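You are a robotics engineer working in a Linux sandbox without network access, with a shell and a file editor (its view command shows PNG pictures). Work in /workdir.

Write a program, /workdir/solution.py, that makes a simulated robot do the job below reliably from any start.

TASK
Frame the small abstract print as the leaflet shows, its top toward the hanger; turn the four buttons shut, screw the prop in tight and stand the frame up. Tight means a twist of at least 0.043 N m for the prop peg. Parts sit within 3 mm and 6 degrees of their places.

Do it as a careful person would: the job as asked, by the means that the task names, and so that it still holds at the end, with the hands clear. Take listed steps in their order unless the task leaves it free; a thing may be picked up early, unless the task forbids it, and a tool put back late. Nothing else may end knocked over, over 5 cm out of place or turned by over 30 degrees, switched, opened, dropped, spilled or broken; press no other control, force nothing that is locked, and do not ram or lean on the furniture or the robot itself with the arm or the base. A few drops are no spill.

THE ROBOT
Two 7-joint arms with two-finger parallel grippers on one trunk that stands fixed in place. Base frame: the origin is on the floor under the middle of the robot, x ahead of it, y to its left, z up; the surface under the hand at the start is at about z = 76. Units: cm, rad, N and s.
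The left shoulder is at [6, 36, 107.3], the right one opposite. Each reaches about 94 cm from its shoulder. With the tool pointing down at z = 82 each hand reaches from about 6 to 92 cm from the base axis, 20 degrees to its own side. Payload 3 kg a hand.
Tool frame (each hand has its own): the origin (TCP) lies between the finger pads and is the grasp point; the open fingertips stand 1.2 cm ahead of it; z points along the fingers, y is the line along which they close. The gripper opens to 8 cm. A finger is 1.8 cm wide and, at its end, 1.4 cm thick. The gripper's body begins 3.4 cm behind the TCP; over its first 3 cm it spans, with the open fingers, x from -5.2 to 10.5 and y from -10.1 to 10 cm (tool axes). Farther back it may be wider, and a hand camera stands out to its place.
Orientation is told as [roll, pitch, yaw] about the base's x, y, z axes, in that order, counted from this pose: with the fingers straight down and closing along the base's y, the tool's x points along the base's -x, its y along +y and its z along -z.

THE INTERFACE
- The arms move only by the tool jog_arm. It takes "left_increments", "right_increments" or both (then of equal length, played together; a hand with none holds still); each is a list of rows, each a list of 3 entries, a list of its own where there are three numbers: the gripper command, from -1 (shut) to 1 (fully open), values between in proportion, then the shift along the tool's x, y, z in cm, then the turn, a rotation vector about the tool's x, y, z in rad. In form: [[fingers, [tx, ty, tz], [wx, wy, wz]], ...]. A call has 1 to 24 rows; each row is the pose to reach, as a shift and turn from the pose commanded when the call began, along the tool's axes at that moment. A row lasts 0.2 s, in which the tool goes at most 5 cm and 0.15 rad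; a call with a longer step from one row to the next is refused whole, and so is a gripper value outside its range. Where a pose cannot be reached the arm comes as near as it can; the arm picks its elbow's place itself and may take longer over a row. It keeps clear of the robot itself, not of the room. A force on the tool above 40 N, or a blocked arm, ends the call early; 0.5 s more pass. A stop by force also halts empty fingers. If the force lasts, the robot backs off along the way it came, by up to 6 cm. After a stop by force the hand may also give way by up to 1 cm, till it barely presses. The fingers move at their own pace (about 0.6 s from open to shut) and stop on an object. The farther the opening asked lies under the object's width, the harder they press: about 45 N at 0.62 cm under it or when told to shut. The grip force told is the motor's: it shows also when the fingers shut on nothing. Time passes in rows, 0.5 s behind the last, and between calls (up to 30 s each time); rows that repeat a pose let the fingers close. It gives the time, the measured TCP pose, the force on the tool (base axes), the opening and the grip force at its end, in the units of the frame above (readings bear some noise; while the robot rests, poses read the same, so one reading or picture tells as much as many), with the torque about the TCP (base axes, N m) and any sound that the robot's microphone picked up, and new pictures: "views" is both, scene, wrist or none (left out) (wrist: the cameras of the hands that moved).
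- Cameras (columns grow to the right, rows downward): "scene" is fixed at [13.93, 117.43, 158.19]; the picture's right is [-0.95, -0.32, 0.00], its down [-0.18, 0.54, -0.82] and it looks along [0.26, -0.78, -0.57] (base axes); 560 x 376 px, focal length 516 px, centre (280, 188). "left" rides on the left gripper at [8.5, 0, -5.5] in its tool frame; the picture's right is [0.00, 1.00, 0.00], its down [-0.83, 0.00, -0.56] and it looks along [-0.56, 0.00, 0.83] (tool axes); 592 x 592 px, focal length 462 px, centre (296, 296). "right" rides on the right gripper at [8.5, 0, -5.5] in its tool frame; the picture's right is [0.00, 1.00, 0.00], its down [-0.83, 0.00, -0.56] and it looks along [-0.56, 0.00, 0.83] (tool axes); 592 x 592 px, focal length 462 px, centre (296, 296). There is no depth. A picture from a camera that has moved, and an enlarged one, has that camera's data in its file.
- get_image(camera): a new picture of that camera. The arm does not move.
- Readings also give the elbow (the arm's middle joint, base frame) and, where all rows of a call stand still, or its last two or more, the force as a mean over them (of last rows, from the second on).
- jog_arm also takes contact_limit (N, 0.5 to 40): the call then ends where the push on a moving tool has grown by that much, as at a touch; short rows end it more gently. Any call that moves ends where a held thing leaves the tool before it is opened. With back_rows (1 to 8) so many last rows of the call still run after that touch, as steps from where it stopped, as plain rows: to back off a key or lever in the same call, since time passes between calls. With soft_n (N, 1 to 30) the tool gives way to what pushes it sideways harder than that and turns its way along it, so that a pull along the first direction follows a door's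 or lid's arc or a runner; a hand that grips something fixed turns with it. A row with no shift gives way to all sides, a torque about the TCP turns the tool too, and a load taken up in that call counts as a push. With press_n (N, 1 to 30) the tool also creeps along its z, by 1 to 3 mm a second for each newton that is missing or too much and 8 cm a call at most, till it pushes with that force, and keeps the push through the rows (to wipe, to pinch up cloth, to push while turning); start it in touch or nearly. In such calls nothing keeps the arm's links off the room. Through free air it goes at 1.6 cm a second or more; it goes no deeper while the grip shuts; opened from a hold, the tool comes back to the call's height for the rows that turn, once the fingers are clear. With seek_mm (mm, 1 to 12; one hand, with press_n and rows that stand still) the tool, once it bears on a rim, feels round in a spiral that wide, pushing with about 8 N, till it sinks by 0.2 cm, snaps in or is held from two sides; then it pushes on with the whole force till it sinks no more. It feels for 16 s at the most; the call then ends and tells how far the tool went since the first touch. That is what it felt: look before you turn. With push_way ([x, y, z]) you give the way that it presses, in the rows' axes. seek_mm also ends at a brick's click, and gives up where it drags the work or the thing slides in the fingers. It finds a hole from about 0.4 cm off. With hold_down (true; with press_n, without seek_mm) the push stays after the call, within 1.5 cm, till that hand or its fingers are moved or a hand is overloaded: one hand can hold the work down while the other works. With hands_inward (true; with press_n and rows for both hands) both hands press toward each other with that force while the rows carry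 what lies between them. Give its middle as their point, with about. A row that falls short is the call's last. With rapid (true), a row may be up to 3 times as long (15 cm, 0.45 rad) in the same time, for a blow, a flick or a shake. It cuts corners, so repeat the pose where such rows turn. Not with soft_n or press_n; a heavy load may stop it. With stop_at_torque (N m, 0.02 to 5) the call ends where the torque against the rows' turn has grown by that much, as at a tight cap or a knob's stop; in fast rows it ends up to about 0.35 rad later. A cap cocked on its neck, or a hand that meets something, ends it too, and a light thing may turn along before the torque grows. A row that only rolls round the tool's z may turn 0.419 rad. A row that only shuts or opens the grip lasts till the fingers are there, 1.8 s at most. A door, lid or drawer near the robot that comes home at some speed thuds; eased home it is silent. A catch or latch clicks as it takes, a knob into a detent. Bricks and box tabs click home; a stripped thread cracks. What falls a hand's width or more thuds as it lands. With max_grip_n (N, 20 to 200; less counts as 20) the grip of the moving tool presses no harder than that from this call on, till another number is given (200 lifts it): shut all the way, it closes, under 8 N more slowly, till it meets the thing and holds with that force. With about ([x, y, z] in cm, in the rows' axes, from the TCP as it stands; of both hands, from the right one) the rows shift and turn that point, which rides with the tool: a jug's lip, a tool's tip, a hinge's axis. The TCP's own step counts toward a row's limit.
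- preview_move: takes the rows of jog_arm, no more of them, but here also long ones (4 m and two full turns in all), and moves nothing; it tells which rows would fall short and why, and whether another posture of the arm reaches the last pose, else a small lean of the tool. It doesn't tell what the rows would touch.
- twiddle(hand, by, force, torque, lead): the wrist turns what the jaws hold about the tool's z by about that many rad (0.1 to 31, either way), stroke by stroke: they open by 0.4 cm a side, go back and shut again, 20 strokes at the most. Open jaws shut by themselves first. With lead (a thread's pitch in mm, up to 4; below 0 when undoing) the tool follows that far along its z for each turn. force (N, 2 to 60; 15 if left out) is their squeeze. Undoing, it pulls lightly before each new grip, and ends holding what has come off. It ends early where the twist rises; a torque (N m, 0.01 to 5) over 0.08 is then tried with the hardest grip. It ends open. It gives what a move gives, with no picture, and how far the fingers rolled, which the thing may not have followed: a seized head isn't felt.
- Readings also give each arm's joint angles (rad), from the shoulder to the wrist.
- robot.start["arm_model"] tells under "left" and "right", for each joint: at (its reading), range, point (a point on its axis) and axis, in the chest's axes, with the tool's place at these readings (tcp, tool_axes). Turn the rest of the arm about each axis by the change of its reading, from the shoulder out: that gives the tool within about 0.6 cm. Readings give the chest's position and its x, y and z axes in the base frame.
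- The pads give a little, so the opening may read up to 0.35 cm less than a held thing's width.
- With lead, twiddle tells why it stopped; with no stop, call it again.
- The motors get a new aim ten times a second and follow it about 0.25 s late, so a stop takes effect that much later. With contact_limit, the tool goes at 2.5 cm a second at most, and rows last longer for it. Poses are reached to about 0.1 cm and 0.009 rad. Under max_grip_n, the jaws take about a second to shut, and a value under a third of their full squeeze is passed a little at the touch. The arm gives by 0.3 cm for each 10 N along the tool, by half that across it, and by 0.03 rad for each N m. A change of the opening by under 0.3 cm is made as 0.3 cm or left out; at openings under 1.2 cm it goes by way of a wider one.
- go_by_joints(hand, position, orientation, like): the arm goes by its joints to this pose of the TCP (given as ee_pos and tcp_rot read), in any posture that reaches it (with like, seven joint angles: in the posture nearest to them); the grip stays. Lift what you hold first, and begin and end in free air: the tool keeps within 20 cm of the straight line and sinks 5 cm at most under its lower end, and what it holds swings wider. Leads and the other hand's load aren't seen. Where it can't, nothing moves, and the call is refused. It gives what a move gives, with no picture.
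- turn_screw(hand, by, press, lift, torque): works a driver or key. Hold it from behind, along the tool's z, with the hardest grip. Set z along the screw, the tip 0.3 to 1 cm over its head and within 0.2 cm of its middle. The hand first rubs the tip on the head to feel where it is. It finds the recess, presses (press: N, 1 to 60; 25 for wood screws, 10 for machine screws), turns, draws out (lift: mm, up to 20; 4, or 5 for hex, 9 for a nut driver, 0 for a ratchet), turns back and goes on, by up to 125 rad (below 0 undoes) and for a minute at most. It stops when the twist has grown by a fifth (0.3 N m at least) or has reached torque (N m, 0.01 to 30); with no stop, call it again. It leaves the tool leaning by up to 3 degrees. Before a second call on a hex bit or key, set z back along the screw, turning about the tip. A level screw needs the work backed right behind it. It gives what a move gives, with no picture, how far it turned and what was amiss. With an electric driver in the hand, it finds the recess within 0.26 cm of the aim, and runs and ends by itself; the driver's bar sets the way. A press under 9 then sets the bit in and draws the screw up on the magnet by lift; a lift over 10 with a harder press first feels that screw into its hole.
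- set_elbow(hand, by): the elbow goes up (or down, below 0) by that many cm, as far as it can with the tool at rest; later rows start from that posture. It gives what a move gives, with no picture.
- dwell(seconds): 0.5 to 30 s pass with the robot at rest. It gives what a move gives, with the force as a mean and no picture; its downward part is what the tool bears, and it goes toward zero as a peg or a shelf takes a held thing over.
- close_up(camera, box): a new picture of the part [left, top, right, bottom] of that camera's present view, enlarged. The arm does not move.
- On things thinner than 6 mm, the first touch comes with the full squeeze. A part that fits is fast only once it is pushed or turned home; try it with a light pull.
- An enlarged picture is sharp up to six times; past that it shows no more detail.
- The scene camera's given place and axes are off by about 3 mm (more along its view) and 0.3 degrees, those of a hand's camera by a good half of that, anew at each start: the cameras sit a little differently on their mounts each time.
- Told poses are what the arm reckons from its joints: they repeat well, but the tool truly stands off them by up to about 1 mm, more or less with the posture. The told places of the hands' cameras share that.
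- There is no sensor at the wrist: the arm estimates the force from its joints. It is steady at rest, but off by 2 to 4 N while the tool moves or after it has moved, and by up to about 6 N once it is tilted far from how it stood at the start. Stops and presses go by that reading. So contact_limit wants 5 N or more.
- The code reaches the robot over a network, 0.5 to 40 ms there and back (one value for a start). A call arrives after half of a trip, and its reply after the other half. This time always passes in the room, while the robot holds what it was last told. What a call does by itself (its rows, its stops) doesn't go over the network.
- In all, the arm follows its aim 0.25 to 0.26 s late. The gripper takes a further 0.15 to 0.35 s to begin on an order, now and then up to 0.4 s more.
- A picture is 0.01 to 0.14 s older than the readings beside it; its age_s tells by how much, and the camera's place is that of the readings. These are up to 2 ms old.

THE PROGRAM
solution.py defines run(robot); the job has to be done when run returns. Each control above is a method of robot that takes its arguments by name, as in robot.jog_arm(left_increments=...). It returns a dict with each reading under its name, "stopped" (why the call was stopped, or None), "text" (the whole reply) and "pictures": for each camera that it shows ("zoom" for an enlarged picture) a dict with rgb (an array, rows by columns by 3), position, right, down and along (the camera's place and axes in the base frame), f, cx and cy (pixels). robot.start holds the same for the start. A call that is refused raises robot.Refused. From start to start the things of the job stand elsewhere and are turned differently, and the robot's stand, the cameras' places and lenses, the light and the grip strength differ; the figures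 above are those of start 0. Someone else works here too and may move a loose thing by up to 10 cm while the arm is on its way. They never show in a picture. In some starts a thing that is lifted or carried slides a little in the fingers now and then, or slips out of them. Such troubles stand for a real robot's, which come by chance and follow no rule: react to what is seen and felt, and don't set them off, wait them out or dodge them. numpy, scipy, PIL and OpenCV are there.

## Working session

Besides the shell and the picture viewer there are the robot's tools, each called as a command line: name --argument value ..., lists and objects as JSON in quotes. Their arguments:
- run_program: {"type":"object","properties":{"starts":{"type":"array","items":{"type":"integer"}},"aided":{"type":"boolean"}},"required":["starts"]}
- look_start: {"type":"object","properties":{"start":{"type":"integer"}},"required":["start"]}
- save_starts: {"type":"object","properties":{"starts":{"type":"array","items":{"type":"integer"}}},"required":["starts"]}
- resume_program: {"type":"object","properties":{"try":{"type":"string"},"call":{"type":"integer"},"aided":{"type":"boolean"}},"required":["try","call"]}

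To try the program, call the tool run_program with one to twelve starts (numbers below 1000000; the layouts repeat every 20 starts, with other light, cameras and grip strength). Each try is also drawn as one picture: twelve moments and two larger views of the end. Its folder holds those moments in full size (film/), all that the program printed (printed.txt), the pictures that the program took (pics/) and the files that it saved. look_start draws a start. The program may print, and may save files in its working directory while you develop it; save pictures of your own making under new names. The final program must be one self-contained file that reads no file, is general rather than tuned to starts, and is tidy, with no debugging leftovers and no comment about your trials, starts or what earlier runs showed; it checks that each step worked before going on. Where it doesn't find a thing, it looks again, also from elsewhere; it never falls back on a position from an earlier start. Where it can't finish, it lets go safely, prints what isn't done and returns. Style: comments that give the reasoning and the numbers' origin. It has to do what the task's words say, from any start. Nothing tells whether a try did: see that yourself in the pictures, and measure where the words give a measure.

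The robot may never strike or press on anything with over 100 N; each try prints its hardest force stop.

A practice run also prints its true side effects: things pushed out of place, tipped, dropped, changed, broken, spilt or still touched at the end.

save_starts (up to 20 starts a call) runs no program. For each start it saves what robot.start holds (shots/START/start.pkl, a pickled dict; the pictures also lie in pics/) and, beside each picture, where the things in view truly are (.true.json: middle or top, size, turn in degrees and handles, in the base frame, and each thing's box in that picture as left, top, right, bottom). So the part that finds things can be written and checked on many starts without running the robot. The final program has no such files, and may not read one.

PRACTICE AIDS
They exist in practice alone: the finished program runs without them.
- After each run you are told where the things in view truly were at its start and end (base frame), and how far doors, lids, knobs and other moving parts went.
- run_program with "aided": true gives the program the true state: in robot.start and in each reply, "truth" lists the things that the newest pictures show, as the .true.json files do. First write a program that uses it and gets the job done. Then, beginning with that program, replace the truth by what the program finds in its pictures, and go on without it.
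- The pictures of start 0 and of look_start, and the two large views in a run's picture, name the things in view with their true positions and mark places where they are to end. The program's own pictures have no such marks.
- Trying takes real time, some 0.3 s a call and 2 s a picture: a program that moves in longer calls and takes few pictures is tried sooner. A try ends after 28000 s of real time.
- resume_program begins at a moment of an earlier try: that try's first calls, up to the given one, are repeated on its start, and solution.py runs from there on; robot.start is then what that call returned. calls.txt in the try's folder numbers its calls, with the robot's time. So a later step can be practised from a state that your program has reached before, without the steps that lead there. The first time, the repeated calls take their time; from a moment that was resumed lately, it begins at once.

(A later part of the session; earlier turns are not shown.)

```bash
cd /workdir && sed -n 420,790p src/c_steps.py
```

```text
        touch = tool_down(self.frame([x, 0, seat + TIP]), self.frame.yaw)
        hand.asked = 7.6    # the tips then come down on the mount's border, not in its window
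        across = Pose([*hand.aim.p[:2], touch.p[2] + 2.5 - seat], hand.aim.R)
        hand.go(across, touch.shifted(Z * (2.5 - seat)), touch.shifted(Z * (1.8 - seat)))    # clear of a plate on the buttons
        # It goes down in steps of 3 mm, from 5 mm over the frame's back in steps of 1 mm, and near the seat of half that.
        heights = np.r_[np.arange(1.5, 0.55, -0.3) - seat, np.arange(0.5 - seat, 0.2, -0.1), np.arange(0.2, deepest - 0.01, -0.05)]
        hand.follow([touch.shifted(Z * z) for z in heights], contact_limit=6)
        return hand.pose.p[2] - touch.p[2]

    def sweep_rails(self, hand):
        """Push whatever sticks out over the long rails back to the rim, between the buttons and beyond them.

        Pushed by its edge, a plate slides on the frame; dragged by its face, it would take the frame along.
        """
        hand.asked = 0
        for x, side in ((x, side) for x in (0, -8, 8) for side in (1, -1)):
            # The shut fingers reach 1.4 cm to each side. They pass 1.5 mm over the rail, halfway up a plate's edge.
            start, end = (tool_down(self.frame([x, side * (REBATE[1] + 1.4 + out), TIP + 0.15]), self.frame.yaw) for out in (2.5, 0))
            if 28 < hand.span(start.p) < REACH + 4:
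                hand.go(start.shifted(Z * 4), start.shifted(Z * 1.8))
                if not hand.move(start, step=0.3, contact_limit=6):
                    hand.move(end, step=0.3)
                hand.go(hand.aim.shifted(Z * 4))

    def settle(self, hand, part, fallen):
        """Check that the plate lies flat on its seat, and work it in if it does not. Returns whether it is on the frame at all."""
        self.laid += 1
        for attempt in range(6):
            if fallen or attempt > 1:
                self.sweep_rails(hand)
            ends = min(4.5, hand.farthest(self.frame.p[1], REACH) - self.frame.p[0]), -4.5    # short of the boss
            # 1 mm past the seat, the tips press the pane with 3 N. Only a fallen plate may be missing, and is sought deeper.
            bottom, top = (self.feel(hand, x, -THICK if fallen else -0.1) for x in ends)
            height = max(bottom, top)
            # One that has caught on the rim is 3 mm or more high; the heights are felt to 1 mm.
            if height > 0.18 and height + self.seat < THICK + 0.2:    # any higher, it is on a button
                # It is rubbed toward the wall at which it went in, 1 cm away from its higher end, and to and fro.
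                # Aimed 2 mm low, the tips press with 7 N, and they do not follow the plate when it sinks in.
                away = math.copysign(1, top - bottom)
                rub = (0, 0), (0, -0.6), (away, -0.6), (away, 0.3), (away, -0.2)
                hand.move(*[hand.pose.shifted(self.frame.R @ [dx, dy, -0.2]) for dx, dy in rub], step=0.15)
            hand.go(hand.aim.shifted(Z * 10))
            if fallen and height < -0.18:
                self.laid -= 1
                return False
            if height <= 0.18:
                return True
            # The frame may also have shifted, so that a finger has felt its rail.
            self.park(self.other(hand))
            self.inspect_frame(hand)
        raise Trouble(f"the {part.name} does not lie flat in the frame")

    def put(self, hand, part, bring):
        """Bring the plate into the frame. If it slips out, it is sought on the frame, if that was near, and on its rails."""
        for _ in range(3):
            try:
                bring(hand)
                fallen = False
            except Lost:
                fallen = np.linalg.norm(hand.pose.p - self.frame.p) < 18    # the hand offers a plate up from 15 cm away at most
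                self.let_go()
                if not fallen:
                    continue
                self.inspect_frame(hand)
            if self.settle(hand, part, fallen):
                return
        raise Trouble(f"the {part.name} keeps slipping out of the hand")

    # ------------------------------------------------------------ the four plates
    def bring_pane(self, hand):
        # It is looked at from the front right, which keeps the hand away from the tall things behind it.
        self.lay_in(hand, cool_edges, self.pick_by_edge(hand, THE_PANE, (-12, -12), -X))

    def bring_mount(self, hand):
        """The mount is held across its border, one finger through the window, and lightly, since it is card."""
        seat, tilt = self.seat, deg(12)
        border = PLATE[1] - WINDOW[1]
        self.unwind(hand)
        for _ in range(3):
            mount = self.measure_plate(hand, THE_MOUNT)
            grip = from_above(hand, mount, PLATE[1] - border / 2, 1.5)    # high on the pads, so that it has room to slide
            hand.asked = 3.2
            hand.go(grip.shifted(Z * 8), grip.shifted(Z * 2.4))
            hand.take(grip, border, 8, LIGHT)
            hand.move(grip.shifted(Z * 6), step=1.5)
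            if hand.holds(border):
                break
        else:
            raise Trouble("the window mount could not be picked up")
        held = self.offer_up(hand, mount_edges, tilt, grip.inv() * mount)
        # The low edge goes in and up to the wall; then the held one comes down till the outer finger is 2 mm over the frame.
        tips = -held.inv()(Z * TIP)[2] - THICK
        low = math.asin((tips + 0.2 - seat) / (2 * PLATE[1]))
        stages = (tilt, 0.4, 0.1), (tilt, 0.05, 0.1), (low, 0, 0.05)
        hand.move(*[entering(self.frame, seat, *stage) * held.inv() for stage in stages], step=0.25)
        hand.jaws(3.2)
        hand.go(hand.aim.shifted(Z * 3))

    def bring_print(self, hand):
        """The print lies face up with its top away from the robot: a half roll brings it face down, top to the hanger."""
        self.park(self.right)
        bite = self.pick_by_edge(hand, THE_PRINT, (0, 8), X)
        self.turn_over(hand)
        self.lay_in(hand, plain_edges, bite, check_arrow)

    def bring_backing(self, hand):
        """The backing is held by its boss, so it can be laid right down."""
        seat, tilt = self.seat, deg(5)
        self.park(self.left)
        self.watch_frame(hand)
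        self.pull_frame()
        self.park(self.left)
        for _ in range(3):
            backing = self.measure_plate(hand, THE_BACKING)
            grip = tool_down(backing([BOSS, 0, TIP + 0.1]), backing.yaw)
            hand.asked = 4
            hand.go(grip.shifted(Z * 9), grip.shifted(Z * 1.5))
            hand.take(grip, 2 * BOSS_RADIUS, 8)
            hand.move(grip.shifted(Z * 5), step=1.5)
            if hand.holds(2 * BOSS_RADIUS):
                break
        else:
            raise Trouble("the backing could not be picked up")
        held = self.offer_up(hand, backing_edges, tilt, grip.inv() * backing)
        # The low edge goes in, nudges the wall to be sure of it, backs off, and the plate is pressed flat.
        stages = (tilt, 0.4, 0), (tilt, -0.05, 0), (tilt, 0.05, 0), (0, 0.05, -0.1)
        hand.move(*[entering(self.frame, seat, *stage) * held.inv() for stage in stages], step=0.2)
        hand.jaws(4)
        hand.go(hand.aim.shifted(Z * 3))

    # ------------------------------------------------------------ the buttons
    def turn_buttons(self):
        """A quarter turn brings a button from along its rail to square across it. Each is checked against the frame's heading."""
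        buttons = [np.array([*BUTTON * [end, side], 0]) for side in (-1, 1) for end in (1, -1)]
        hand = self.hand_for(*self.frame(buttons))
        self.park(self.right)
        self.park(self.left)
        self.inspect_frame(hand)
        for button in buttons:
            angle = 0.0
            for _ in range(3):
                heading = self.turn_button(hand, button, angle)
                self.inspect_frame(hand)
                angle = angle if heading is None else wrap(heading - self.frame.yaw)
                if angle > deg(90 - 3):    # half of the task's tolerance
                    break
            else:
                raise Trouble("a button could not be turned shut")
        self.park(hand)

    def turn_button(self, hand, button, angle):
        """Turn the button by its tab from angle to square across the rail. Returns the tab's heading, if it was held."""
        pivot, yaw = self.frame(button), self.frame.yaw + angle
        back = -math.pi if hand is self.left else 0    # the left wrist has little room anticlockwise
        # The tips stay 5.5 mm over the frame, above the button's flat foot.
        grip = tool_down(pivot - turn(Z, yaw) @ X * TAB * np.sign(button[1]) + Z * (0.55 + TIP), yaw + back)
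        between = tool_down(grip.p + Z * 12, yaw + back / 2)
        hand.asked = 2.0
        hand.go(between, grip.shifted(Z * 4), grip.shifted(Z * 1.2))
        heading = None
        if hand.take(grip, THICK, 10):
            # The button is stiff enough to swing the frame, so the frame is pressed on the table through it. The arm
            # gives 3 mm for 10 N; most of the push is made that way first, so that press_n does not overshoot.
            pushed = grip.shifted(-Z * 0.4)
            hand.move(pushed, step=0.2)
            # The pads and the wrist give by 2 degrees.
            hand.follow([pushed] * 3 + [pushed.turned(Z, a, pivot) for a in np.linspace(0, deg(92) - angle, 14)], press_n=18)
            hand.aim = hand.pose
            heading = Pose(pivot, hand.pose.R @ DOWN).yaw - back
        # The push is taken back before the fingers open.
        hand.follow([hand.aim.shifted(Z * 0.7)] * 4, [hand.asked] * 3 + [2.0])
        hand.go(hand.aim.shifted(Z * 4), between)
        return heading

    # ------------------------------------------------------------ the peg
    def pick_peg(self, hand):
        """Take the peg by its top. The jaws centre it one way, so the camera looks along that way, to see the other."""
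        foot = np.array([*self.places[THE_BACKING.name](PEG_PLACE)[:2], PEG_FOOT])
        hand.asked = 8
        # Close looks to take it alternate with wide ones to find it again.
        for reach, distance in ((3, 1), (SEARCH, 2), (3, 1), (SEARCH, 2.5), (3, 1)):
            view = self.look(hand, foot + [0, -11 * distance, PEG_LENGTH + 14 * distance], foot + Z * 5, Y)
            peg, share = find_peg(view, foot, reach)
            if share < 0.8:
                continue
            foot[:2] = peg.p[:2]
            if distance > 1:
                continue
            grip = Pose(peg(Z * (PEG_LENGTH - 1)), turn(Y, math.asin(peg.R[0, 2])) @ DOWN)
            up = -grip.R[:, 2]
            hand.asked = 4
            hand.go(grip.shifted(up * 6), grip.shifted(up * 2.5))
            hand.take(grip, 2 * PEG_RADIUS, 8)
            hand.follow([grip.shifted(up * d) for d in (0.25, 0.5, 0.75, 1, 2, 3, 4, 5, 6, 7)])    # slowly, lest it bind
            if hand.holds(2 * PEG_RADIUS):
                return Pose(Z * (PEG_LENGTH - 1), DOWN)
            hand.asked = 8
        raise Trouble("the peg could not be picked up")

    def peg_miss(self, held):
        """The way from the peg's tip to the hole. Each camera sees both, and gives the part of it across its view."""
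        boss, rows, sizes = Pose(self.frame([BOSS, 0, BOSS_TOP])), [], []
        for hand in (self.left, self.right):
            view = self.picture(hand)
            hole, rim = fit(view, boss_edges, boss, 0.6, 0, ROUND)
            peg, shank = fit(view, shank_edges, self.right.pose * held, 0.6, 0, GRIPPED)
            if rim.mean() < 0.5 or shank.mean() < 0.5:
                return None
            rows.append(unit(np.cross(Z, view.camera.p - hole.p))[:2])
            sizes.append(rows[-1] @ (hole.p - peg.p)[:2])
        return np.r_[np.linalg.solve(rows, sizes), 0]

    def enter_peg(self, hand, held):
        """Line the peg up 1.2 cm over the boss and set it in the hole's mouth. Returns whether it is there."""
        self.watch_frame(self.left)
        # Turned by 15 degrees, the gripper's wide body does not hide the peg from the left camera.
        over = Pose(self.frame([BOSS, 0, BOSS_HEIGHT + 1.2]), turn(Z, -deg(15))) * held.inv()
        hand.go(Pose([*over.p[:2], hand.aim.p[2]], over.R))
        # The mouth guides the tip in from 1.5 mm off; the first rounds ask for better than that.
        for allowed in np.linspace(0.06, 0.15, 8):
            hand.go(over.shifted(Z * 1.5), over, step=1)
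            miss = self.peg_miss(held)
            if miss is not None and np.linalg.norm(miss) < allowed:
                hand.go(over.shifted(-Z * 1.0), step=0.3)
                hand.follow([hand.aim] * 8, press_n=7)
                hand.aim = hand.pose
                miss = self.peg_miss(held)
                # In the hole's mouth the tip stands 2 mm under the boss's top.
                sunk = self.frame.inv()((hand.pose * held).p)[2] < BOSS_TOP - 0.08
                if sunk and (miss is None or np.linalg.norm(miss) < 0.25):
                    return True
            if miss is None:
                return False
            over = over.shifted(miss * 0.8)
        return False

    def screw_in_peg(self):
        hand = self.right
        held = self.pick_peg(hand)
        clear = hand.aim
        for _ in range(3):
            if self.enter_peg(hand, held):
                break
            hand.go(Pose([*hand.aim.p[:2], clear.p[2]], hand.aim.R), clear)
        else:
            raise Trouble("the peg did not find its hole")
        # The thread has a pitch of 1 mm and about four turns. 0.065 N m is half as much again as is asked.
        # It counts as tight when a fresh grip meets that twist within half a radian.
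        for _ in range(5):
            reply = self.cell.call("twiddle", hand=hand.name, by=16, force=20, torque=0.065, lead=1.0)
            hand.aim, hand.asked = hand.pose, hand.read("opening")
            if reply["stopped"] and reply["fingers rolled"] < 0.5:
                break
        else:
            raise Trouble("the peg did not come tight")
        hand.jaws(4)
        hand.go(hand.aim.shifted(Z * 8), step=2)
        self.park(hand)

    # ------------------------------------------------------------ standing the frame up
    def tip_up(self):
        """Roll the frame onto its left rail by the peg, till the right hand can take the other rail by its faces.

        Sideways, because the pads then lie square to the load and nothing twists the peg. Returns the frame's
        pose and the right hand's grip on it, or None with the frame laid down again.
        """
        left, right = self.left, self.right
        self.watch_frame(left)
        self.park(left)
        foot = level(*self.frame(CORNER)[:2], TABLE, self.frame.yaw)
        on_peg = Pose([BOSS, 0, PEG_TOP - 2.6], DOWN)    # as low as it goes with the peg's top clear of the gripper's body
        grip = self.frame * on_peg
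        left.asked = 4
        left.go(grip.shifted(Z * 12), grip.shifted(Z * 4))
        if left.take(grip, 2 * PEG_RADIUS, 8):
            # Aimed 1 mm low, the left rail keeps to the table all along.
            arc = [raised(foot.shifted(-Z * 0.1 * s), 0, HANDOVER * s) * on_peg for s in np.linspace(0, 1, 17)]
            taken = not left.follow(arc[1:]) and self.take_rail(foot, on_peg)
            if taken:
                return taken
            self.park(right)
            left.follow(arc[::-1])
        left.jaws(4)
        left.go(left.aim.shifted(Z * 12))
        return None

    def take_rail(self, foot, on_peg):
        """Held 2 cm from its top right corner, the frame has its weight right between the hand and its foot."""
        right = self.right
        on_rail = Pose([2 - FRAME[0], 0.6 - FRAME[1], -FRAME_DEPTH / 2], np.array([-X, Z, Y]).T)    # pads on the rail alone
        grip = raised(foot, 0, HANDOVER) * on_rail
        back = -grip.R[:, 2]
        right.asked = 8
        right.go(grip.shifted(back * 10 + Z * 8 + X * max(NEAREST + 3 - grip.p[0], 0)), grip.shifted(back * 7))
        # The peg gives a little between the pads, so the frame lags behind the hand; the picture tells by how much.
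        lags = [Pose(on_peg.p, turn(X, lag)) * Pose(-on_peg.p) for lag in np.radians(np.arange(-3, 10, 0.5))]
        tilted, share = best_supported(self.picture(right), flank_edges, [self.left.pose * on_peg.inv() * lag for lag in lags])
        if share < 0.3:    # the fingers hide part of the rail, but not that much
            return None
        grip = tilted * on_rail
        right.go(grip.shifted(back * 3))
        if right.take(grip, FRAME_DEPTH, 10):
            return tilted, on_rail
        right.jaws(8)
        right.go(grip.shifted(back * 7))
        return None

    def set_upright(self, tilted, on_rail):
        """Swing the frame up on its bottom left corner till it leans on the peg. Returns whether it is seen to stand."""
        left, right = self.left, self.right
        left.jaws(4)
        left.go(left.aim.shifted(-left.aim.R[:, 2] * 5))
        left.move(left.aim.shifted([-4, 6, 12]), self.home(left))
        x, y = tilted(CORNER)[:2]
        roll = math.acos(tilted.R[2, 2])
        # The peg has to end short of the leaflet, and the wrist, 7 cm beyond the foot and 36 to its right, within reach.
        end = min(x, self.bench[0] + 10, right.farthest(y - 36, REACH - 5) - 7)
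        # The roll is gone by the time that the frame is 60 degrees up, and the foot then travels 2 mm over the table.
        path = [raised(level(x + (end - x) * s, y, TABLE + 0.2 * s, tilted.yaw * (1 - s)), STANDING * s, roll * max(1 - 1.8 * s, 0))
                for s in np.linspace(0, 1, 37)]
        right.follow([frame * on_rail for frame in path])
        right.move(right.aim.shifted(-Z * 0.2), step=0.1)
        right.follow([right.aim] * 3, [2.6, 3.2, 8])    # slowly at first, so that it sinks back on the peg
        right.go(right.aim.shifted(-right.aim.R[:, 2] * 8), step=1.5)
        stands = [raised(level(end + d, y, TABLE, 0), STANDING + deg(1), 0) for d in np.arange(-1.5, 1.6, 0.15)]
        share = best_supported(self.picture(right), flank_edges, stands)[1]
        right.go(right.aim.shifted(Z * 10 - Y * 5))
        self.park(right)
        return share > 0.3

    def stand_up(self):
        for _ in range(4):
            taken = self.tip_up()
            if taken and self.set_upright(*taken):
                return
        raise Trouble("the frame could not be stood up")

    def let_go(self):
        """Set down whatever a hand holds, right where it is, and take the hands away."""
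        for hand in (self.right, self.left):
            hand.aim = hand.pose
            if hand.loaded:
                hand.move(hand.aim.shifted(Z * (TABLE + 2 - hand.aim.p[2])), step=0.25, contact_limit=5)
                hand.jaws(hand.read("opening") + 1.5)
            hand.move(hand.aim.shifted(Z * max(TABLE + 30 - hand.aim.p[2], 0)), step=2)
            self.park(hand)


def run(robot):
    job = Job(robot)
    steps = [("finding the parts", job.survey), ("laying the frame ready", job.place_frame),
             ("the pane", lambda: job.put(job.left, THE_PANE, job.bring_pane)),
             ("the window mount", lambda: job.put(job.left, THE_MOUNT, job.bring_mount)),
             ("the print", lambda: job.put(job.left, THE_PRINT, job.bring_print)),
             ("the backing", lambda: job.put(job.right, THE_BACKING, job.bring_backing)),
             ("the buttons", job.turn_buttons), ("the peg", job.screw_in_peg), ("standing the frame up", job.stand_up)]
    slips = 0
    while steps:
        try:
            steps[0][1]()
            steps.pop(0)
        except (Trouble, robot.Refused, ValueError) as trouble:    # a fit to a senseless picture raises ValueError
            job.let_go()
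            slips += 1
            # After a slip the step begins anew, by looking for its part.
            if not isinstance(trouble, Lost) or slips > 3:
                print(f"Stopped: {trouble}. Not done: {', '.join(name for name, _ in steps)}.")
                return
    print("The print is framed and the frame stands.")
```

```bash
cd /workdir && cat src/b_vision.py
```

```text
# ---------------------------------------------------------------- the parts
# Their sizes were measured in close pictures and by touch. A part's x runs along its length toward the
# picture's bottom (away from the hanger), and its origin is the middle of its upper face as it lies.
TABLE = 76.0
FRAME = np.array([10.55, 8.0])       # half sizes, as are the next three
REBATE = np.array([9.0, 6.45])
PLATE = np.array([8.9, 6.35])        # pane, mount, print and backing alike
WINDOW = np.array([6.95, 4.62])
THICK = 0.3
FRAME_DEPTH = 2.2
LEDGE = -1.25                        # the rebate's floor, from the frame's back
CORNER = np.array([*FRAME, -FRAME_DEPTH])   # the front corner at the bottom left, as the frame lies
BUTTON = np.array([5.25, 7.2])       # the four pivots, from the frame's middle
TAB = 1.3                            # from a button's pivot to the middle of its tab
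BOSS = 7.25                          # the peg's hole, from the backing's middle
BOSS_RADIUS, BOSS_HEIGHT = 1.1, 1.0
BOSS_TOP = LEDGE + 4 * THICK + BOSS_HEIGHT
PEG_RADIUS, PEG_LENGTH = 0.6, 8.3
PEG_TOP = 8.6                        # of the peg screwed home, over the frame's back

# The plates wait in pairs on two boards, each plate across two rails.
ON_RAILS = TABLE + 2.6 + THICK       # a plate's upper face
RAIL_END = 5.0                       # the rails end this far to both sides of a plate's middle
PAIR = 16.0                          # between the two plates of a board
PEG_PLACE = np.array([12.8, 8, 0])   # the block with the peg, from the backing
PEG_FOOT = TABLE + 0.6

# ---------------------------------------------------------------- finding them in pictures
# An edge is sought as a step of one tint from outside to inside. Most parts are bluer than the wood
# around them, and the backing is yellower; shadows hardly change either.
COOL = np.array([-1.0, 0.0, 1.0])
YELLOW = np.array([0.0, 1.5, -1.5])
BRIGHT = np.ones(3) / 3 ** 0.5
ANY = np.zeros(3)

GRAIN = 0.3   # px: so well a clear piece of edge is found
SWELL = 0.5   # px: by about so much a camera's blur shifts all of a part's edges outward or inward

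# Spreads: how far a part may be off in its three shifts and three turns. A tiny one holds that freedom fast.
FLAT = np.array([5, 5, 1e-3, 1e-5, 1e-5, 1])            # it lies flat at a known height
LOOSE = np.array([5, 5, 0.3, 0.005, 0.005, 1])          # the same, seen by a camera that is not calibrated
ROUND = np.array([5, 5, 1e-3, 1e-5, 1e-5, 1e-5])        # flat, and its turn does not show
PINCHED = np.array([5, 5, 0.1, 0.01, 0.01, 1])          # between the pads a plate slides, but hardly tips
LEANING = np.array([5, 5, 1e-3, 0.03, 0.05, 1e-5])      # the peg stands loosely in its block
GRIPPED = np.array([0.2, 0.2, 1e-3, 0.03, 0.03, 1e-5])  # the peg between the pads


class View:
    """A hand camera's picture with the camera's place."""

    def __init__(self, picture, mount_error):
        self.rgb = picture["rgb"].astype(np.float32)
        self.f, self.centre = picture["f"], np.array([picture["cx"], picture["cy"]])
        self.told = Pose(picture["position"], np.array([picture[k] for k in ("right", "down", "along")]).T)
        self.camera = self.told * mount_error

    def project(self, points, camera=None):
        q = (camera or self.camera).inv()(points)
        return self.centre + self.f * q[..., :2] / np.maximum(q[..., 2:], 1e-3)

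    def sample(self, pixels):
        """Colours at the pixels; NaN outside the picture. OpenCV counts from the first pixel's middle."""
        grid = (pixels - 0.5).astype(np.float32).reshape(-1, pixels.shape[-2], 2)
        colours = cv2.remap(self.rgb, grid, None, cv2.INTER_LINEAR, borderValue=[np.nan] * 3)
        return colours.reshape(pixels.shape[:-1] + (3,))

    def colour(self, pose, middle, half):
        """The mean colour of a rectangle on a part's face."""
        ticks = np.linspace(-1, 1, 9)
        spots = np.stack(np.meshgrid(ticks * half[0], ticks * half[1], [0]), -1)[:, :, 0] + middle
        return self.sample(self.project(pose(spots))).mean((0, 1))

    def coolness(self, pose, middle, half):
        colour = self.colour(pose, middle, half)
        return colour @ COOL / colour.sum()


# A model tells, for an eye in the part's own axes, the pieces of edge that show: (middle, half run, normal, tint).
def sides(half):
    """For each side of a rectangle: its middle, its outward normal and half its run."""
    for axis in (0, 1):
        for sign in (1, -1):
            out = np.eye(3)[axis] * sign
            yield out * half[axis], out, np.eye(3)[1 - axis] * half[1 - axis]


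def pieces(middle, out, run, tint):
    """An edge cut into pieces of about 2 cm, less 0.5 cm at each corner, so that a hidden stretch spoils only its own."""
    length = np.linalg.norm(run) - 0.5
    n = max(2, round(length))
    return [(middle + unit(run) * length * (2 * i + 1 - n) / n, unit(run) * length / n, out, tint) for i in range(n)]


def outline(half, eye, tint, hole=False):
    """The edges of a plate that show against the background: where a side face shows, its far edge."""
    edges = []
    for middle, out, run in sides(half):
        out = -out if hole else out
        face_shows = (eye - middle) @ out > 0
        lower = face_shows == (eye[2] > 0)
        edges += pieces(middle - Z * THICK * lower, out, run, tint)
    return edges


def cool_edges(eye):
    return outline(PLATE, eye, COOL)


def plain_edges(eye):
    return outline(PLATE, eye, ANY)


def mount_edges(eye):
    return outline(PLATE, eye, BRIGHT) + outline(WINDOW, eye, COOL, hole=True)


def backing_edges(eye):
    """Its upper face's outline, less the end that the hand hides and the 4 cm beside the hanger, which is yellower still."""
    edges = [piece for middle, out, run in sides(PLATE) if out[0] < 1 for piece in pieces(middle, out, run, YELLOW)]
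    return [edge for edge in edges if np.linalg.norm(edge[0] + X * PLATE[0]) > 2]


def full_frame_edges(eye):
    """The outer edge of the frame's back: lighter than a side face, bluer than the table."""
    return [piece for middle, out, run in sides(FRAME)
            for piece in pieces(middle, out, run, BRIGHT if (eye - middle) @ out > 0 else COOL)]


def frame_edges(eye):
    """The same, with the rebate's rim where its wall shows."""
    walls = [(middle, -out, run) for middle, out, run in sides(REBATE) if (eye - middle) @ out < 0]
    return full_frame_edges(eye) + [piece for wall in walls for piece in pieces(*wall, BRIGHT)]


def flank_edges(eye):
    """The front and back edges of the frame's side faces that show."""
    faces = [(middle, run) for middle, out, run in sides(FRAME) if (eye - middle) @ out > 0]
    return [piece for middle, run in faces for z, out in ((0, Z), (-FRAME_DEPTH, -Z))
            for piece in pieces(middle + Z * z, out, run, COOL)]


def shank_edges(eye):
    """The two sides of the dark peg's lower half, which the fingers leave free. Its origin is the tip of its thread."""
    across = unit(np.cross(Z, eye))
    return [piece for out in (across, -across) for piece in pieces(out * PEG_RADIUS + Z * 2.8, out, Z * 2.3, -BRIGHT)]


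def peg_edges(eye):
    """The sides and the round top of the peg where it sticks out of its block."""
    across, ball = unit(np.cross(Z, eye)), Z * (PEG_LENGTH - PEG_RADIUS)
    up = unit(np.cross(eye - ball, across))
    edges = [piece for out in (across, -across) for piece in pieces(out * PEG_RADIUS + Z * 5.3, out, Z * 2.8, -BRIGHT)]
    for a in np.linspace(-1, 1, 5):
        out, run = up * math.cos(a) + across * math.sin(a), across * math.cos(a) - up * math.sin(a)
        edges.append((ball + out * PEG_RADIUS, run * 0.08, out, -BRIGHT))
    return edges


def boss_edges(eye):
    """The dark boss's outline: its top's rim on the far side, its foot on the near one."""
    outs = [turn(Z, a) @ X for a in np.arange(16) * math.pi / 8]
    return [(out * BOSS_RADIUS - Z * BOSS_HEIGHT * (out @ eye > 0), np.cross(Z, out) * 0.12, out, -BRIGHT) for out in outs]


# flank: how far a side face may seem to stick out; turn: how far round the search goes.
Part = namedtuple("Part", "name edges half tint flank turn")
THE_FRAME = Part("frame", frame_edges, FRAME, COOL, 1.2, deg(90))
THE_FULL_FRAME = THE_FRAME._replace(edges=full_frame_edges)
THE_PANE = Part("pane", cool_edges, PLATE, COOL, 0, deg(30))
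THE_MOUNT = Part("window mount", mount_edges, PLATE, COOL, 0, deg(30))
THE_PRINT = Part("print", cool_edges, PLATE, COOL, 0, deg(30))
THE_BACKING = Part("backing", plain_edges, PLATE, YELLOW, 0, deg(30))


class Edges:
    """A part's edges as one view should show them, and the picture's answer up to `reach` px across each piece."""

    STEP = 0.5   # px between samples across an edge

    def __init__(self, view, model, pose, reach):
        self.view = view
        middle, run, out, tint = map(np.array, zip(*model(pose.inv()(view.camera.p))))
        self.points, self.out = middle, out
        self.pixels = view.project(pose(middle))
        spots = view.project(pose(middle[:, None] + run[:, None] * np.linspace(-0.9, 0.9, 14)[:, None]))
        way = spots[:, -1] - spots[:, 0]
        normal = way[:, ::-1] * [1, -1] / np.linalg.norm(way, axis=1, keepdims=True)
        self.normal = normal * np.sign(np.sum(normal * (view.project(pose(middle + out * 0.1)) - self.pixels), 1))[:, None]
        self.offsets = np.arange(-reach, reach + 0.01, self.STEP)
        # The step is taken over 2 px, the width of a blurred edge, and as a share of the brightness there.
        across = np.arange(-reach - 1, reach + 1.01, self.STEP)
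        profile = view.sample(spots[:, :, None] + self.normal[:, None, None] * across[:, None]).mean(1)
        step = (profile[:, :-4] - profile[:, 4:]) / (np.nan_to_num(profile).mean((1, 2))[:, None, None] + 20)
        tinted = np.maximum(np.sum(step * tint[:, None], 2), 0)
        self.answer = np.nan_to_num(np.where(tint.any(1)[:, None], tinted, np.linalg.norm(step, axis=2)))

    def shift(self, pose, camera=None):
        """How far each piece has moved across itself, in px, with the part at this pose."""
        return np.sum((self.view.project(pose(self.points), camera) - self.pixels) * self.normal, 1)

    def peaks(self):
        """Where each piece's strongest answer lies (the top of a parabola), and a weight that is 0 without a clear edge."""
        rows, k = np.arange(len(self.answer)), np.argmax(self.answer[:, 1:-1], 1) + 1
        a, b, c = (self.answer[rows, k + i] for i in (-1, 0, 1))
        clear = (b >= a) & (b >= c) & (b > 0.025)    # grain gives about 0.01, a good edge 0.08 and more
        where = self.offsets[k] + self.STEP * (a - c) / np.minimum(2 * (a - 2 * b + c), -1e-9)
        return np.where(clear, where, 0), clear * np.minimum(b / 0.08, 1)


def sweep(view, model, pose, shift, angle):
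    """The best pose on a grid of shifts and turns in the part's own plane."""
    scale = view.f / np.linalg.norm(view.camera.p - pose.p)
    edges = Edges(view, model, pose, math.ceil(scale * (shift + 10 * angle)) + 2)    # a corner is about 10 cm out
    slope = np.array([edges.shift(pose * in_plane(*d)) for d in np.eye(3) * 0.01]) / 0.01
    s, a = np.linspace(-shift, shift, 31), np.linspace(-angle, angle, 25)
    grid = np.stack(np.meshgrid(s, s, a), -1).reshape(-1, 3)
    index = np.clip(np.rint((grid @ slope - edges.offsets[0]) / edges.STEP).astype(int), 0, len(edges.offsets) - 1)
    # The root keeps one strong edge from outvoting several faint ones.
    score = np.sqrt(edges.answer)[np.arange(len(edges.answer)), index].sum(1)
    return pose * in_plane(*grid[np.argmax(score)])


def fit(view, model, pose, shift=1.0, angle=deg(4), spread=FLAT, pivot=np.zeros(3)):
    """Fit the model's edges to the picture, from within shift and angle of the pose. The spreads count at the pivot.

    Returns the pose and, for each side (the ends first), the share of its pieces that lie within 1 px of an edge.
    """
    while shift > 0.25:    # about 3 px, from where least squares can take over
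        pose = sweep(view, model, pose, shift, angle)
        shift, angle = shift / 3, angle / 3
    v = np.zeros(7)        # the six freedoms and the swell, each in units of its spread

    def moved(v):
        return pose * Pose(pivot) * nudge(v[:6] * spread) * Pose(-pivot)
    for reach in (3, 2.5, 2.5):
        edges = Edges(view, model, moved(v), reach)
        where, weight = edges.peaks()

        def misfit(v):
            return edges.shift(moved(v)) + v[6] * SWELL - where
        v = least_squares(lambda v: np.r_[misfit(v) * weight / GRAIN, v], v, loss="soft_l1").x
    hit = (weight > 0) & (np.abs(misfit(v)) < 1)
    side = np.argmax(edges.out @ np.array([X, -X, Y, -Y]).T, 1)
    return moved(v), np.array([hit[side == k].mean() for k in np.unique(side)])


def fit_loosely(view, model, pose):
    """A fit for a camera that is not yet calibrated: things may seem up to 1 cm nearer or farther than they are."""
    fits = [fit(view, model, pose.shifted(Z * dz), spread=LOOSE) for dz in (0, 0.6, -0.6)]
    return max(fits, key=lambda found: found[1].sum())


def sound(hits):
    """A true fit has nearly all pieces on edges, but one side may be hidden; a false one has under half."""
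    return np.sort(hits)[1:].mean() >= 0.75 and np.sort(hits)[1] >= 0.55


def still_there(view, frame):
    """Whether a piece of an end and of a long side of the frame, half hidden under a hand, show where they should."""
    pose, hits = fit(view, full_frame_edges, frame, 0)
    return hits.reshape(2, 2).max(1).min() > 0.2 and close(pose, frame, 0.2, deg(1.5))


def search(view, part, around, reach):
    """The part's rough pose within reach of `around`: where each half of each side differs from what lies outside it."""
    cell, margin = 0.25, 56    # the margin, 14 cm, holds the largest part and the strips outside it
    n = round(reach / cell)
    ticks = np.arange(-n - margin, n + margin + 1) * cell
    grid = np.stack(np.meshgrid(ticks, ticks, [0], indexing="ij"), -1)[:, :, 0]
    best = (-np.inf, around)
    for yaw in np.arange(-part.turn, part.turn + 0.01, deg(3)):
        pose = around * in_plane(0, 0, yaw)
        colours = view.sample(view.project(pose(grid)))
        shade = np.nan_to_num(colours @ part.tint / (colours.sum(2) + 30)).astype(np.float32)
        steps = []
        for middle, out, run in sides(part.half):
            # Strips 0.75 cm wide and 0.6 cm from the edge fit on the frame's 1.55 cm rails and the mount's border.
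            mean = cv2.blur(shade, np.rint(np.abs(out * 0.75 + run * 0.8) / cell).astype(int)[1::-1].tolist())
            for at in (middle - run / 2, middle + run / 2):
                (a, b, _), (c, d, _) = (np.rint((at + out * w) / cell).astype(int) + margin for w in (-0.6, part.flank + 0.6))
                steps.append(mean[a:a + 2 * n + 1, b:b + 2 * n + 1] - mean[c:c + 2 * n + 1, d:d + 2 * n + 1])
        # The weakest of the eight steps counts extra, so that a corner of some larger sheet does not win.
        score = np.sqrt(np.maximum(steps, 0)).mean(0) + np.sqrt(np.maximum(np.min(steps, 0), 0))
        i, j = np.unravel_index(np.argmax(score), score.shape)
        if score[i, j] > best[0]:
            best = score[i, j], pose * in_plane((i - n) * cell, (j - n) * cell, 0)
    return best[1]


def find_peg(view, around, reach):
    """The peg's pose within reach of `around`, and the share of its edges that show.

    It is first sought as a line that is darker than what lies to both sides of it and beyond its top.
    """
    ticks = np.arange(-reach, reach + 0.01, 0.2)
    axes = around + np.stack(np.meshgrid(ticks, ticks, np.linspace(2.8, 8, 9)), -1).reshape(-1, 9, 3)
    across = unit(np.cross(Z, view.camera.p - around))
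    onward = unit(np.cross(view.camera.p - around, across))
    left, middle, right, beyond = (view.sample(view.project(axes + d)).sum(2) + 30 for d in (-across, 0, across, onward * 0.8))
    darker = np.nan_to_num(1 - np.c_[middle / np.minimum(left, right), np.repeat(middle[:, -1:] / beyond[:, -1:], 3, 1)])
    waist = axes[np.argmax(np.sqrt(np.maximum(darker, 0)).mean(1)), 4]
    # Its hole lets it lean by some 5 degrees.
    guesses = [Pose(waist, turn(Y, deg(lean))) * Pose(Z * (around[2] - waist[2])) for lean in (0, -4, 4)]
    fits = [fit(view, peg_edges, guess, 0.5, 0, LEANING) for guess in guesses]
    return max(((pose, hits.mean()) for pose, hits in fits), key=lambda found: found[1])


def best_supported(view, model, poses):
    """Of the poses, the one whose edges show best within 4 px, and the share of its pieces that do."""
    peaks = [Edges(view, model, pose, 4).peaks() for pose in poses]
    shares = [np.mean(weight * (1 - np.abs(where) / 12)) for where, weight in peaks]
    return poses[np.argmax(shares)], max(shares)


def check_arrow(view, picture):
    """The dark arrow on the print's back has the barbs of its head 2.5 cm from the middle, toward the top."""
    top, bottom = (view.colour(picture, [x, 1.5, 0], [0.3, 0.3]).sum() for x in (-2.5, 2.5))
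    if top > 0.8 * bottom:
        raise Trouble("the arrow on the print does not point to the hanger")


def fit_mount(views, frame):
    """How the camera sits on its mount, from views of the frame all round. Returns that and the frame's pose."""
    seen = [Edges(view, frame_edges, fit_loosely(view, frame_edges, frame)[0], 2) for view in views]
    peaks = [edges.peaks() for edges in seen]
    # The mount is told to about 1.5 mm (more along the view) and 0.2 degrees, each pose of the arm to about 0.3 mm.
    spread = np.r_[0.15, 0.15, 0.35, [deg(0.2)] * 3]
    arm_spread = np.repeat([0.03, deg(0.03)], 3)

    def misfit(v):
        """v holds the mount's error (6), the frame's place (3), the swell (1) and the arm's error at each view (6)."""
        mount, pose = nudge(v[:6] * spread), frame * in_plane(*v[6:9])
        parts = [v[:6], v[9:]]
        for edges, (where, weight), arm in zip(seen, peaks, v[10:].reshape(-1, 6) * arm_spread):
            parts.append((edges.shift(pose, edges.view.told * mount * nudge(arm)) + v[9] * SWELL - where) * weight / GRAIN)
        return np.concatenate(parts)

    v = least_squares(misfit, np.zeros(10 + 6 * len(views)), loss="soft_l1").x
    return nudge(v[:6] * spread), frame * in_plane(*v[6:9])
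```

```bash
cd /workdir && cat dev/dbg.py dev/drop.py dev/catch.py dev/ed.py; ls runs/087_start140
```

```text
# ---- dev only
import pickle, sys, traceback
np.set_printoptions(precision=2,suppress=True,linewidth=200)
TRUTH={}; LOG=open('log.txt','w',buffering=1); NC=[0]; QMAX={}
def log(*a): print(*a,file=LOG)
SHORT={'small photo frame':'frame','small pane':'pane','window mount':'mount','small abstract print':'print','small backing board':'backing','prop peg':'peg','pane board':'paneB','print board':'printB'}
_call=Cell.call
def _logged(self,name,**k):
    try: o=_call(self,name,**k)
    except Exception as e:
        log('   REFUSED',name,e); NOTE.append('REFUSED'); raise
    NC[0]+=1
    for l in o['text'].split('\n'):
        if any(w in l.lower() for w in ('sound','heard','thud','click','crack')): log('   ',l); NOTE.append('[%d %s]'%(NC[0],l[:60]))
    for t in o.get('truth',None) or []:
        old=TRUTH.get(t['name']); TRUTH[t['name']]=t
        if t['name'] in SHORT and (old is None or np.abs(np.subtract(old['centre'],t['centre'])).max()>0.15 or abs(old['yaw']-t['yaw'])>1):
            log('      T',SHORT[t['name']],t['centre'],t['yaw'],t['tilt'],t['foot_top_z'])
    f=sys._getframe(1); names=[]
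    while f and len(names)<3:
        n=f.f_code.co_name
        if n not in('follow','move','go','take','jaws','_fl','w','look','picture','<lambda>','swing','run','_run'): names.append(n)
        if n=='run': break
        f=f.f_back
    h=k.get('hand') or k.get('camera') or ('left' if 'left_increments' in k else 'right')
    if name=='dwell': pass
    elif name in('get_image','close_up'): log(NC[0],'pic',h,'<'.join(names))
    else:
        r=lambda key:o[h+'_'+key]
        log(NC[0],h[0],name[:3],'<'.join(names[:2]),np.array(r('ee_pos')),'F',np.array(r('ft_force')),'w',r('opening'),'q',np.round(r('joint angles'),1).tolist(),o.get('stopped') or '')
    if name=='twiddle': log('   ',[l for l in o['text'].split('\n') if not l.startswith(('left_','right_','chest','clock','picture'))])
    if o.get('stopped') and not set(names)&{'feel','screw_in_peg','enter_peg','trial','sweep_rails','gauge_peg'}: print(NC[0],'STOP',names[:2],o['stopped'][:80])
    return o
Cell.call=_logged
_follow=Hand.follow
def _fl(self,poses,*a,**k):
    r=_follow(self,poses,*a,**k)
    if r=='out of reach':
        t=self.cell.last['text']; m=[l for l in t.split('\n') if 'reach' in l or 'short' in l][:1]
        print(NC[0],'SHORT',self.name,poses[-1].p.round(1),self.pose.p.round(1),str(m)[55:200]); log('   SHORT',m)
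    return r
Hand.follow=_fl
_fit=fit
def spy(owner,name,show):
    f=getattr(owner,name) if owner else globals()[name]
    def w(*a,**k):
        r=f(*a,**k); show(r,*a); return r
    setattr(owner,name,w) if owner else globals().__setitem__(name,w)
def ps(p): return '%s %.2f'%(p.p,math.degrees(p.yaw))
spy(None,'fit',lambda r,v,m,g,*a: log('    fit',m.__name__,ps(r[0]),'d',(g.inv()*r[0]).p,np.degrees(rotvec((g.inv()*r[0]).R)),r[1]))
spy(None,'best_supported',lambda r,*a: (log('    sup',ps(r[0]),r[1]),NOTE.append('tilt %.0f/%.2f'%(math.degrees(math.acos(r[0].R[2,2])),r[1]))))
NOTE=[]
spy(Job,'feel',lambda r,*a: (log('    feel %.2f'%r),NOTE.append('%.2f'%r)))
spy(Job,'peg_miss',lambda r,*a: (log('    pegmiss',r),NOTE.append('pm%.2f'%np.linalg.norm(r) if r is not None else 'pmNONE')))
spy(Job,'draw',lambda r,s,h,p,w: NOTE.append('draw(%.1f %.1f)'%(w[0],w[1])))
spy(Job,'pinch_up',lambda r,*a: NOTE.append('pinch%.2f'%a[3]+('' if r else ' FAILED')))
spy(Job,'in_hand',lambda r,s,h,m,held: NOTE.append('ih(%.1f %.1f)'%tuple((held.inv()*r[0]).p[:2])) if np.abs((held.inv()*r[0]).p[:2]).max()>0.3 else None)
def _st(r,view,frame):
    p,h=_fit(view,full_frame_edges,frame,0); d=frame.inv()*p; log('    still',r,h,d.p,'%.2f'%math.degrees(d.yaw))
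    if not r: NOTE.append('MOVED')
spy(None,'still_there',_st)
def _lu(r,self,hand,m,place,held):
    if r is None: NOTE.append('NOLINEUP'); return
    d=(held.inv()*r); NOTE.append('slid(%.2f %.2f %.1f)'%(d.p[0],d.p[1],math.degrees(d.yaw)) if np.abs(d.p[:2]).max()>0.2 or abs(d.yaw)>0.015 else '')
spy(Job,'line_up',_lu)
spy(Job,'turn_button',lambda r,self,*a: NOTE.append('b%.0f'%math.degrees(self.frame.yaw)))
_run=run
def run(robot):
    try: _run(robot)
    except Exception: print(traceback.format_exc()[-900:])
    print(' '.join(NOTE))
def rel(name):
    t=TRUTH.get(name); f=TRUTH.get('small photo frame')
    if not(t and f): return '?'
    d=level(*f['centre'][:2],78.05,wrap(deg(f['yaw']-90),math.pi)).inv()(t['centre'])
    return 'T(%.1f %.1f %.1f y%.0f t%.0f)'%(*d,math.degrees(wrap(deg(t['yaw']-f['yaw']),math.pi)),t['tilt'])
PL=['small pane','window mount','small abstract print','small backing board']
spy(Job,'dip',lambda r,*a: NOTE.append('dip%.1f%s'%(math.degrees(r[0]),'' if r[1] else '!')))
_sw=Job.sweep_rails
def _sw2(self,hand):
    NOTE.append(rel(PL[self.laid-1])); _sw(self,hand); NOTE.append('>'+rel(PL[self.laid-1]))
Job.sweep_rails=_sw2

# ---- dev: let each plate slide out over the frame, a little off; stop after the backing
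RNG=[None]
def _drop(self,hand,model,place,held):
    if RNG[0] is None: RNG[0]=np.random.default_rng(int(abs(self.cell.robot.start['right_ee_pos'][0])*100)+SEED)
    g=RNG[0]; pinched=self.laid in(0,2)
    d=in_plane(g.normal()*0.15,g.normal()*(0.3 if pinched else 0.7),deg(g.normal()*0.7)); h=g.uniform(0.3,4.5)
    p=(self.frame*d*self.frame.inv()*place).shifted(Z*h)
    hand.go(p*held.inv()); hand.jaws(1.3 if pinched else 3); self.cell.rest(); hand.jaws(0); self.cell.rest()
    NOTE.append('\n|drop%d h%.1f'%(self.laid,h))
    if hand.loaded: hand.jaws(1.5); hand.move(hand.aim.shifted(-hand.aim.R[:,2]*2),step=4); hand.jaws(0); self.cell.rest()
    hand.check_load()
SEED=0
Job.line_up=_drop
def _end(self): raise Trouble('end of test')
Job.turn_buttons=_end

# ---- dev: set each plate off lengthwise so that it catches on the rim; stop after the backing
_lu0=Job.line_up
def _off(self,hand,model,place,held):
    k=int(abs(self.cell.robot.start['right_ee_pos'][0])*100)
    s=(1 if (k>>self.laid)&1 else -1)*0.22
    r=_lu0(self,hand,model,place*in_plane(s,0,0),held)
    NOTE.append('|off%+.2f'%s)
    return None if r is None else r*in_plane(-s,0,0)
Job.line_up=_off
def _end(self): raise Trouble('end of test')
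Job.turn_buttons=_end
def sub(f,a,b,n=1):
    f='/workdir/'+f; s=open(f).read(); assert s.count(a)>=1,(f,a); assert n!=1 or s.count(a)==1,('many',a); open(f,'w').write(s.replace(a,b))
def between(f,a,b,new):
    f='/workdir/'+f; s=open(f).read(); i=s.index(a); j=s.index(b,i+1); open(f,'w').write(s[:i]+new+s[j:])
A,B,C='src/a_core.py','src/b_vision.py','src/c_steps.py'
calls.txt
film
film.png
log.txt
pics
printed.txt
solution.py
```

```bash
cd /workdir && cat runs/087_start140/printed.txt | cut -c1-600; cat runs/087_start149/printed.txt | cut -c1-600;  cat runs/087_start123/printed.txt | cut -c1-600; grep -n "feel" runs/087_start140/log.txt | cut -c1-170
```

```text
28 SHORT right [ 54.   15.9 103.9] [ 53.6  15.8 104.3]  can: row 6 (row 6: the arm is stretched; short by 0.6 cm and 0.017 rad)']
Stopped: the pane is nowhere to be seen. Not done: the pane, the window mount, the print, the backing, the buttons, the peg, standing the frame up.
draw(-0.0 0.7) pinch1.46 
|drop0 h3.7 T(-0.3 0.4 0.9 y8 t5) >T(0.1 0.5 -0.2 y0 t7) 1.19 1.32 T(0.0 0.1 -1.0 y0 t0)
31 SHORT right [ 72.8  14.8 102.9] [ 68.7  11.8 104.2]  can: row 8 (row 8: the arm is stretched; short by 0.9 cm and 0.07 rad)']
165 SHORT left [ 78.6  10.4 106. ] [ 78.6  10.6 104.1] can: row 12 (row 12: the arm is stretched; short by 1.9 cm and 0.0 rad)']
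319 SHORT left [ 52.3 -22.8 121. ] [ 52.9 -16.1 121.8] can: row 2 (row 2: the arm is stretched; short by 0.8 cm and 0.017 rad)']
Stopped: the print is nowhere to be seen. Not done: the print, the backing, the buttons, the peg, standing the frame up.
draw(-0.1 0.7) pinch1.36 
|drop0 h0.7 T(0.1 0.3 -0.3 y0 t6) >T(0.0 0.1 -1.0 y-1 t0) -0.06 -0.08 
|drop1 h2.1 T(0.1 0.3 -0.1 y0 t4) >T(0.1 0.1 -0.1 y0 t4) 0.83 0.80 T(0.0 0.1 -0.6 y0 t0) >T(0.1 0.1 -0.6 y0 t0) -0.11 -0.09 draw(-0.5 0.7) draw(-0.5 0.4) pinch1.50 ih(0.2 -0.4) 
|drop2 h1.5 T(0.0 0.3 -0.0 y0 t177) >T(0.0 0.2 -0.0 y-1 t177) 0.49 0.50 T(0.0 0.1 -0.3 y-1 t180)
Stopped: end of test. Not done: the buttons, the peg, standing the frame up.
draw(0.0 0.7) pinch1.45 
|drop0 h4.1 T(0.0 0.7 -0.1 y0 t7) >T(0.0 0.1 -0.3 y0 t6) 0.06 0.05 
|drop1 h4.5 T(0.0 0.9 0.5 y0 t9) >T(-0.1 0.1 -0.1 y0 t4) 0.88 0.08 T(-0.0 -0.1 -0.6 y0 t0) >T(-0.1 -0.1 -0.6 y0 t0) 0.02 0.02 draw(-0.9 0.7) pinch1.45 
|drop2 h1.4 T(-0.1 0.2 -0.0 y0 t177) >T(0.0 0.1 -0.0 y0 t177) 0.02 0.04 
|drop3 h3.8 T(0.1 0.3 0.7 y0 t2) >T(0.0 0.0 0.5 y0 t0) -0.02 -0.01
194:141 l jog feel<<genexpr> [62.99 13.8  81.19] F [-1.  -0.3  0.6] w 7.58 q [0.2, 0.6, 0.2, 2.0, -0.2, 0.6, 0.5] 
195:142 l jog feel<<genexpr> [63.01 13.76 79.64] F [-0.5 -0.6  1.8] w 7.58 q [0.2, 0.6, 0.2, 2.0, -0.2, 0.6, 0.5] stopped in row 12 (left hand): the force on the tool cha
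196:    feel 1.19
197:143 l jog feel<<genexpr> [53.88 13.81 81.16] F [-0.5  0.1  0.7] w 7.58 q [0.2, 0.4, 0.2, 2.3, -0.2, 0.4, 0.6] 
198:144 l jog feel<<genexpr> [53.98 13.78 79.77] F [ 0.9 -1.4  0.6] w 7.57 q [0.2, 0.5, 0.2, 2.3, -0.2, 0.4, 0.6] stopped in row 10 (left hand): the force on the tool cha
199:    feel 1.32
```

```bash
cd /workdir && grep -n -E "feel |T frame|T pane|T mount|T print|T backing" runs/087_start149/log.txt | cut -c1-170 | tail -100
```

```text
1:      T frame [74.2, 5.7, 77.1] 87.0 0 [76.0, 78.3]
2:      T pane [66.0, 40.4, 78.7] -85.0 0 [78.6, 78.9]
3:      T mount [67.3, 24.5, 78.7] -85.0 0 [78.6, 78.9]
4:      T print [66.5, -13.5, 78.7] -87.0 0 [78.6, 78.9]
5:      T backing [67.4, -29.4, 79.2] 93.0 0 [78.6, 79.9]
7:      T paneB [66.7, 32.5, 77.3] -85.0 0 [76.0, 78.6]
43:      T printB [69.4, -21.3, 77.6] -87.0 0 [76.0, 79.2]
102:      T frame [74.1, 5.7, 77.4] 87.0 0 [76.2, 78.6]
104:      T frame [78.3, 5.6, 77.5] 90.0 0 [76.2, 78.7]
107:      T frame [78.4, 5.6, 77.2] 90.0 0 [76.0, 78.4]
121:      T pane [66.1, 40.8, 78.7] -85.0 0 [78.6, 78.9]
131:      T pane [66.1, 40.9, 78.9] -85.0 1 [78.6, 79.2]
133:      T pane [66.1, 39.4, 82.2] -85.0 41 [77.9, 86.5]
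135:      T pane [66.1, 39.4, 87.1] -85.0 42 [82.7, 91.5]
140:      T pane [78.2, 4.3, 87.4] -91.0 42 [83.0, 91.8]
148:      T pane [78.4, 4.8, 83.7] -89.0 42 [79.3, 88.2]
150:      T pane [78.4, 4.7, 81.9] -90.0 50 [77.0, 86.9]
152:      T pane [78.5, 4.1, 82.5] -90.0 48 [77.6, 87.3]
154:      T pane [78.5, 5.9, 77.7] -90.0 6 [77.0, 78.5]
171:      T pane [78.5, 5.7, 77.6] -90.0 4 [77.0, 78.2]
173:      T pane [78.5, 5.6, 77.1] -91.0 0 [77.0, 77.3]
177:      T frame [78.6, 4.9, 77.1] 92.0 0 [76.0, 78.3]
178:      T pane [78.6, 5.0, 77.1] -89.0 0 [77.0, 77.3]
188:    feel -0.06
192:    feel -0.08
202:      T mount [67.3, 24.4, 84.8] -85.0 0 [84.7, 85.0]
207:      T mount [78.5, 5.1, 84.8] -88.0 12 [83.4, 86.3]
215:      T mount [78.7, 5.0, 82.4] -88.0 12 [80.9, 83.8]
217:      T mount [78.7, 5.2, 77.9] -88.0 4 [77.3, 78.5]
234:      T mount [78.7, 5.0, 77.9] -88.0 4 [77.3, 78.5]
239:      T frame [78.7, 4.3, 77.1] 94.0 0 [76.0, 78.3]
240:      T pane [78.8, 4.4, 77.1] -87.0 0 [77.0, 77.3]
241:      T mount [78.8, 4.4, 77.9] -86.0 4 [77.3, 78.5]
245:      T print [66.4, -13.0, 80.7] -87.0 23 [78.1, 83.3]
247:      T print [66.7, -11.3, 79.2] -83.0 8 [78.0, 80.3]
249:      T print [66.7, -11.3, 78.7] -83.0 0 [78.6, 78.9]
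253:    feel 0.83
256:    feel 0.80
257:      T mount [78.8, 4.4, 77.4] -86.0 0 [77.3, 77.6]
269:      T frame [79.1, 3.5, 77.1] 96.0 0 [76.0, 78.3]
270:      T pane [79.1, 3.6, 77.1] -84.0 0 [77.0, 77.3]
271:      T mount [79.2, 3.6, 77.4] -84.0 0 [77.3, 77.6]
272:      T print [66.7, -11.5, 78.7] -85.0 0 [78.6, 78.9]
281:    feel -0.11
284:    feel -0.09
301:      T print [66.4, -11.2, 78.7] -86.0 0 [78.6, 78.9]
311:      T print [65.9, -10.8, 78.7] -86.0 0 [78.6, 78.9]
323:      T print [66.0, -11.0, 78.9] -86.0 1 [78.6, 79.2]
325:      T print [66.0, -12.5, 82.6] -86.0 37 [78.6, 86.5]
327:      T print [66.0, -12.3, 87.0] -86.0 42 [82.7, 91.4]
329:      T print [65.7, -7.9, 96.0] -87.0 90 [89.5, 102.4]
331:      T print [33.6, 12.0, 110.6] -180.0 90 [102.4, 118.9]
334:      T print [66.2, 9.7, 101.9] -85.0 138 [97.4, 106.3]
339:      T print [79.4, 1.8, 87.7] -83.0 138 [83.2, 92.1]
347:      T print [79.1, 2.1, 84.3] -85.0 137 [79.9, 88.7]
349:      T print [79.1, 3.8, 78.0] -84.0 177 [77.6, 78.5]
369:      T frame [79.3, 3.1, 77.1] 98.0 0 [76.0, 78.3]
370:      T pane [79.4, 3.1, 77.1] -83.0 0 [77.0, 77.3]
371:      T mount [79.4, 3.2, 77.4] -82.0 0 [77.3, 77.6]
372:      T print [79.3, 3.2, 78.0] -83.0 177 [77.6, 78.5]
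380:    feel 0.49
383:    feel 0.50
384:      T print [79.3, 3.1, 77.7] -83.0 180 [77.6, 77.9]
```

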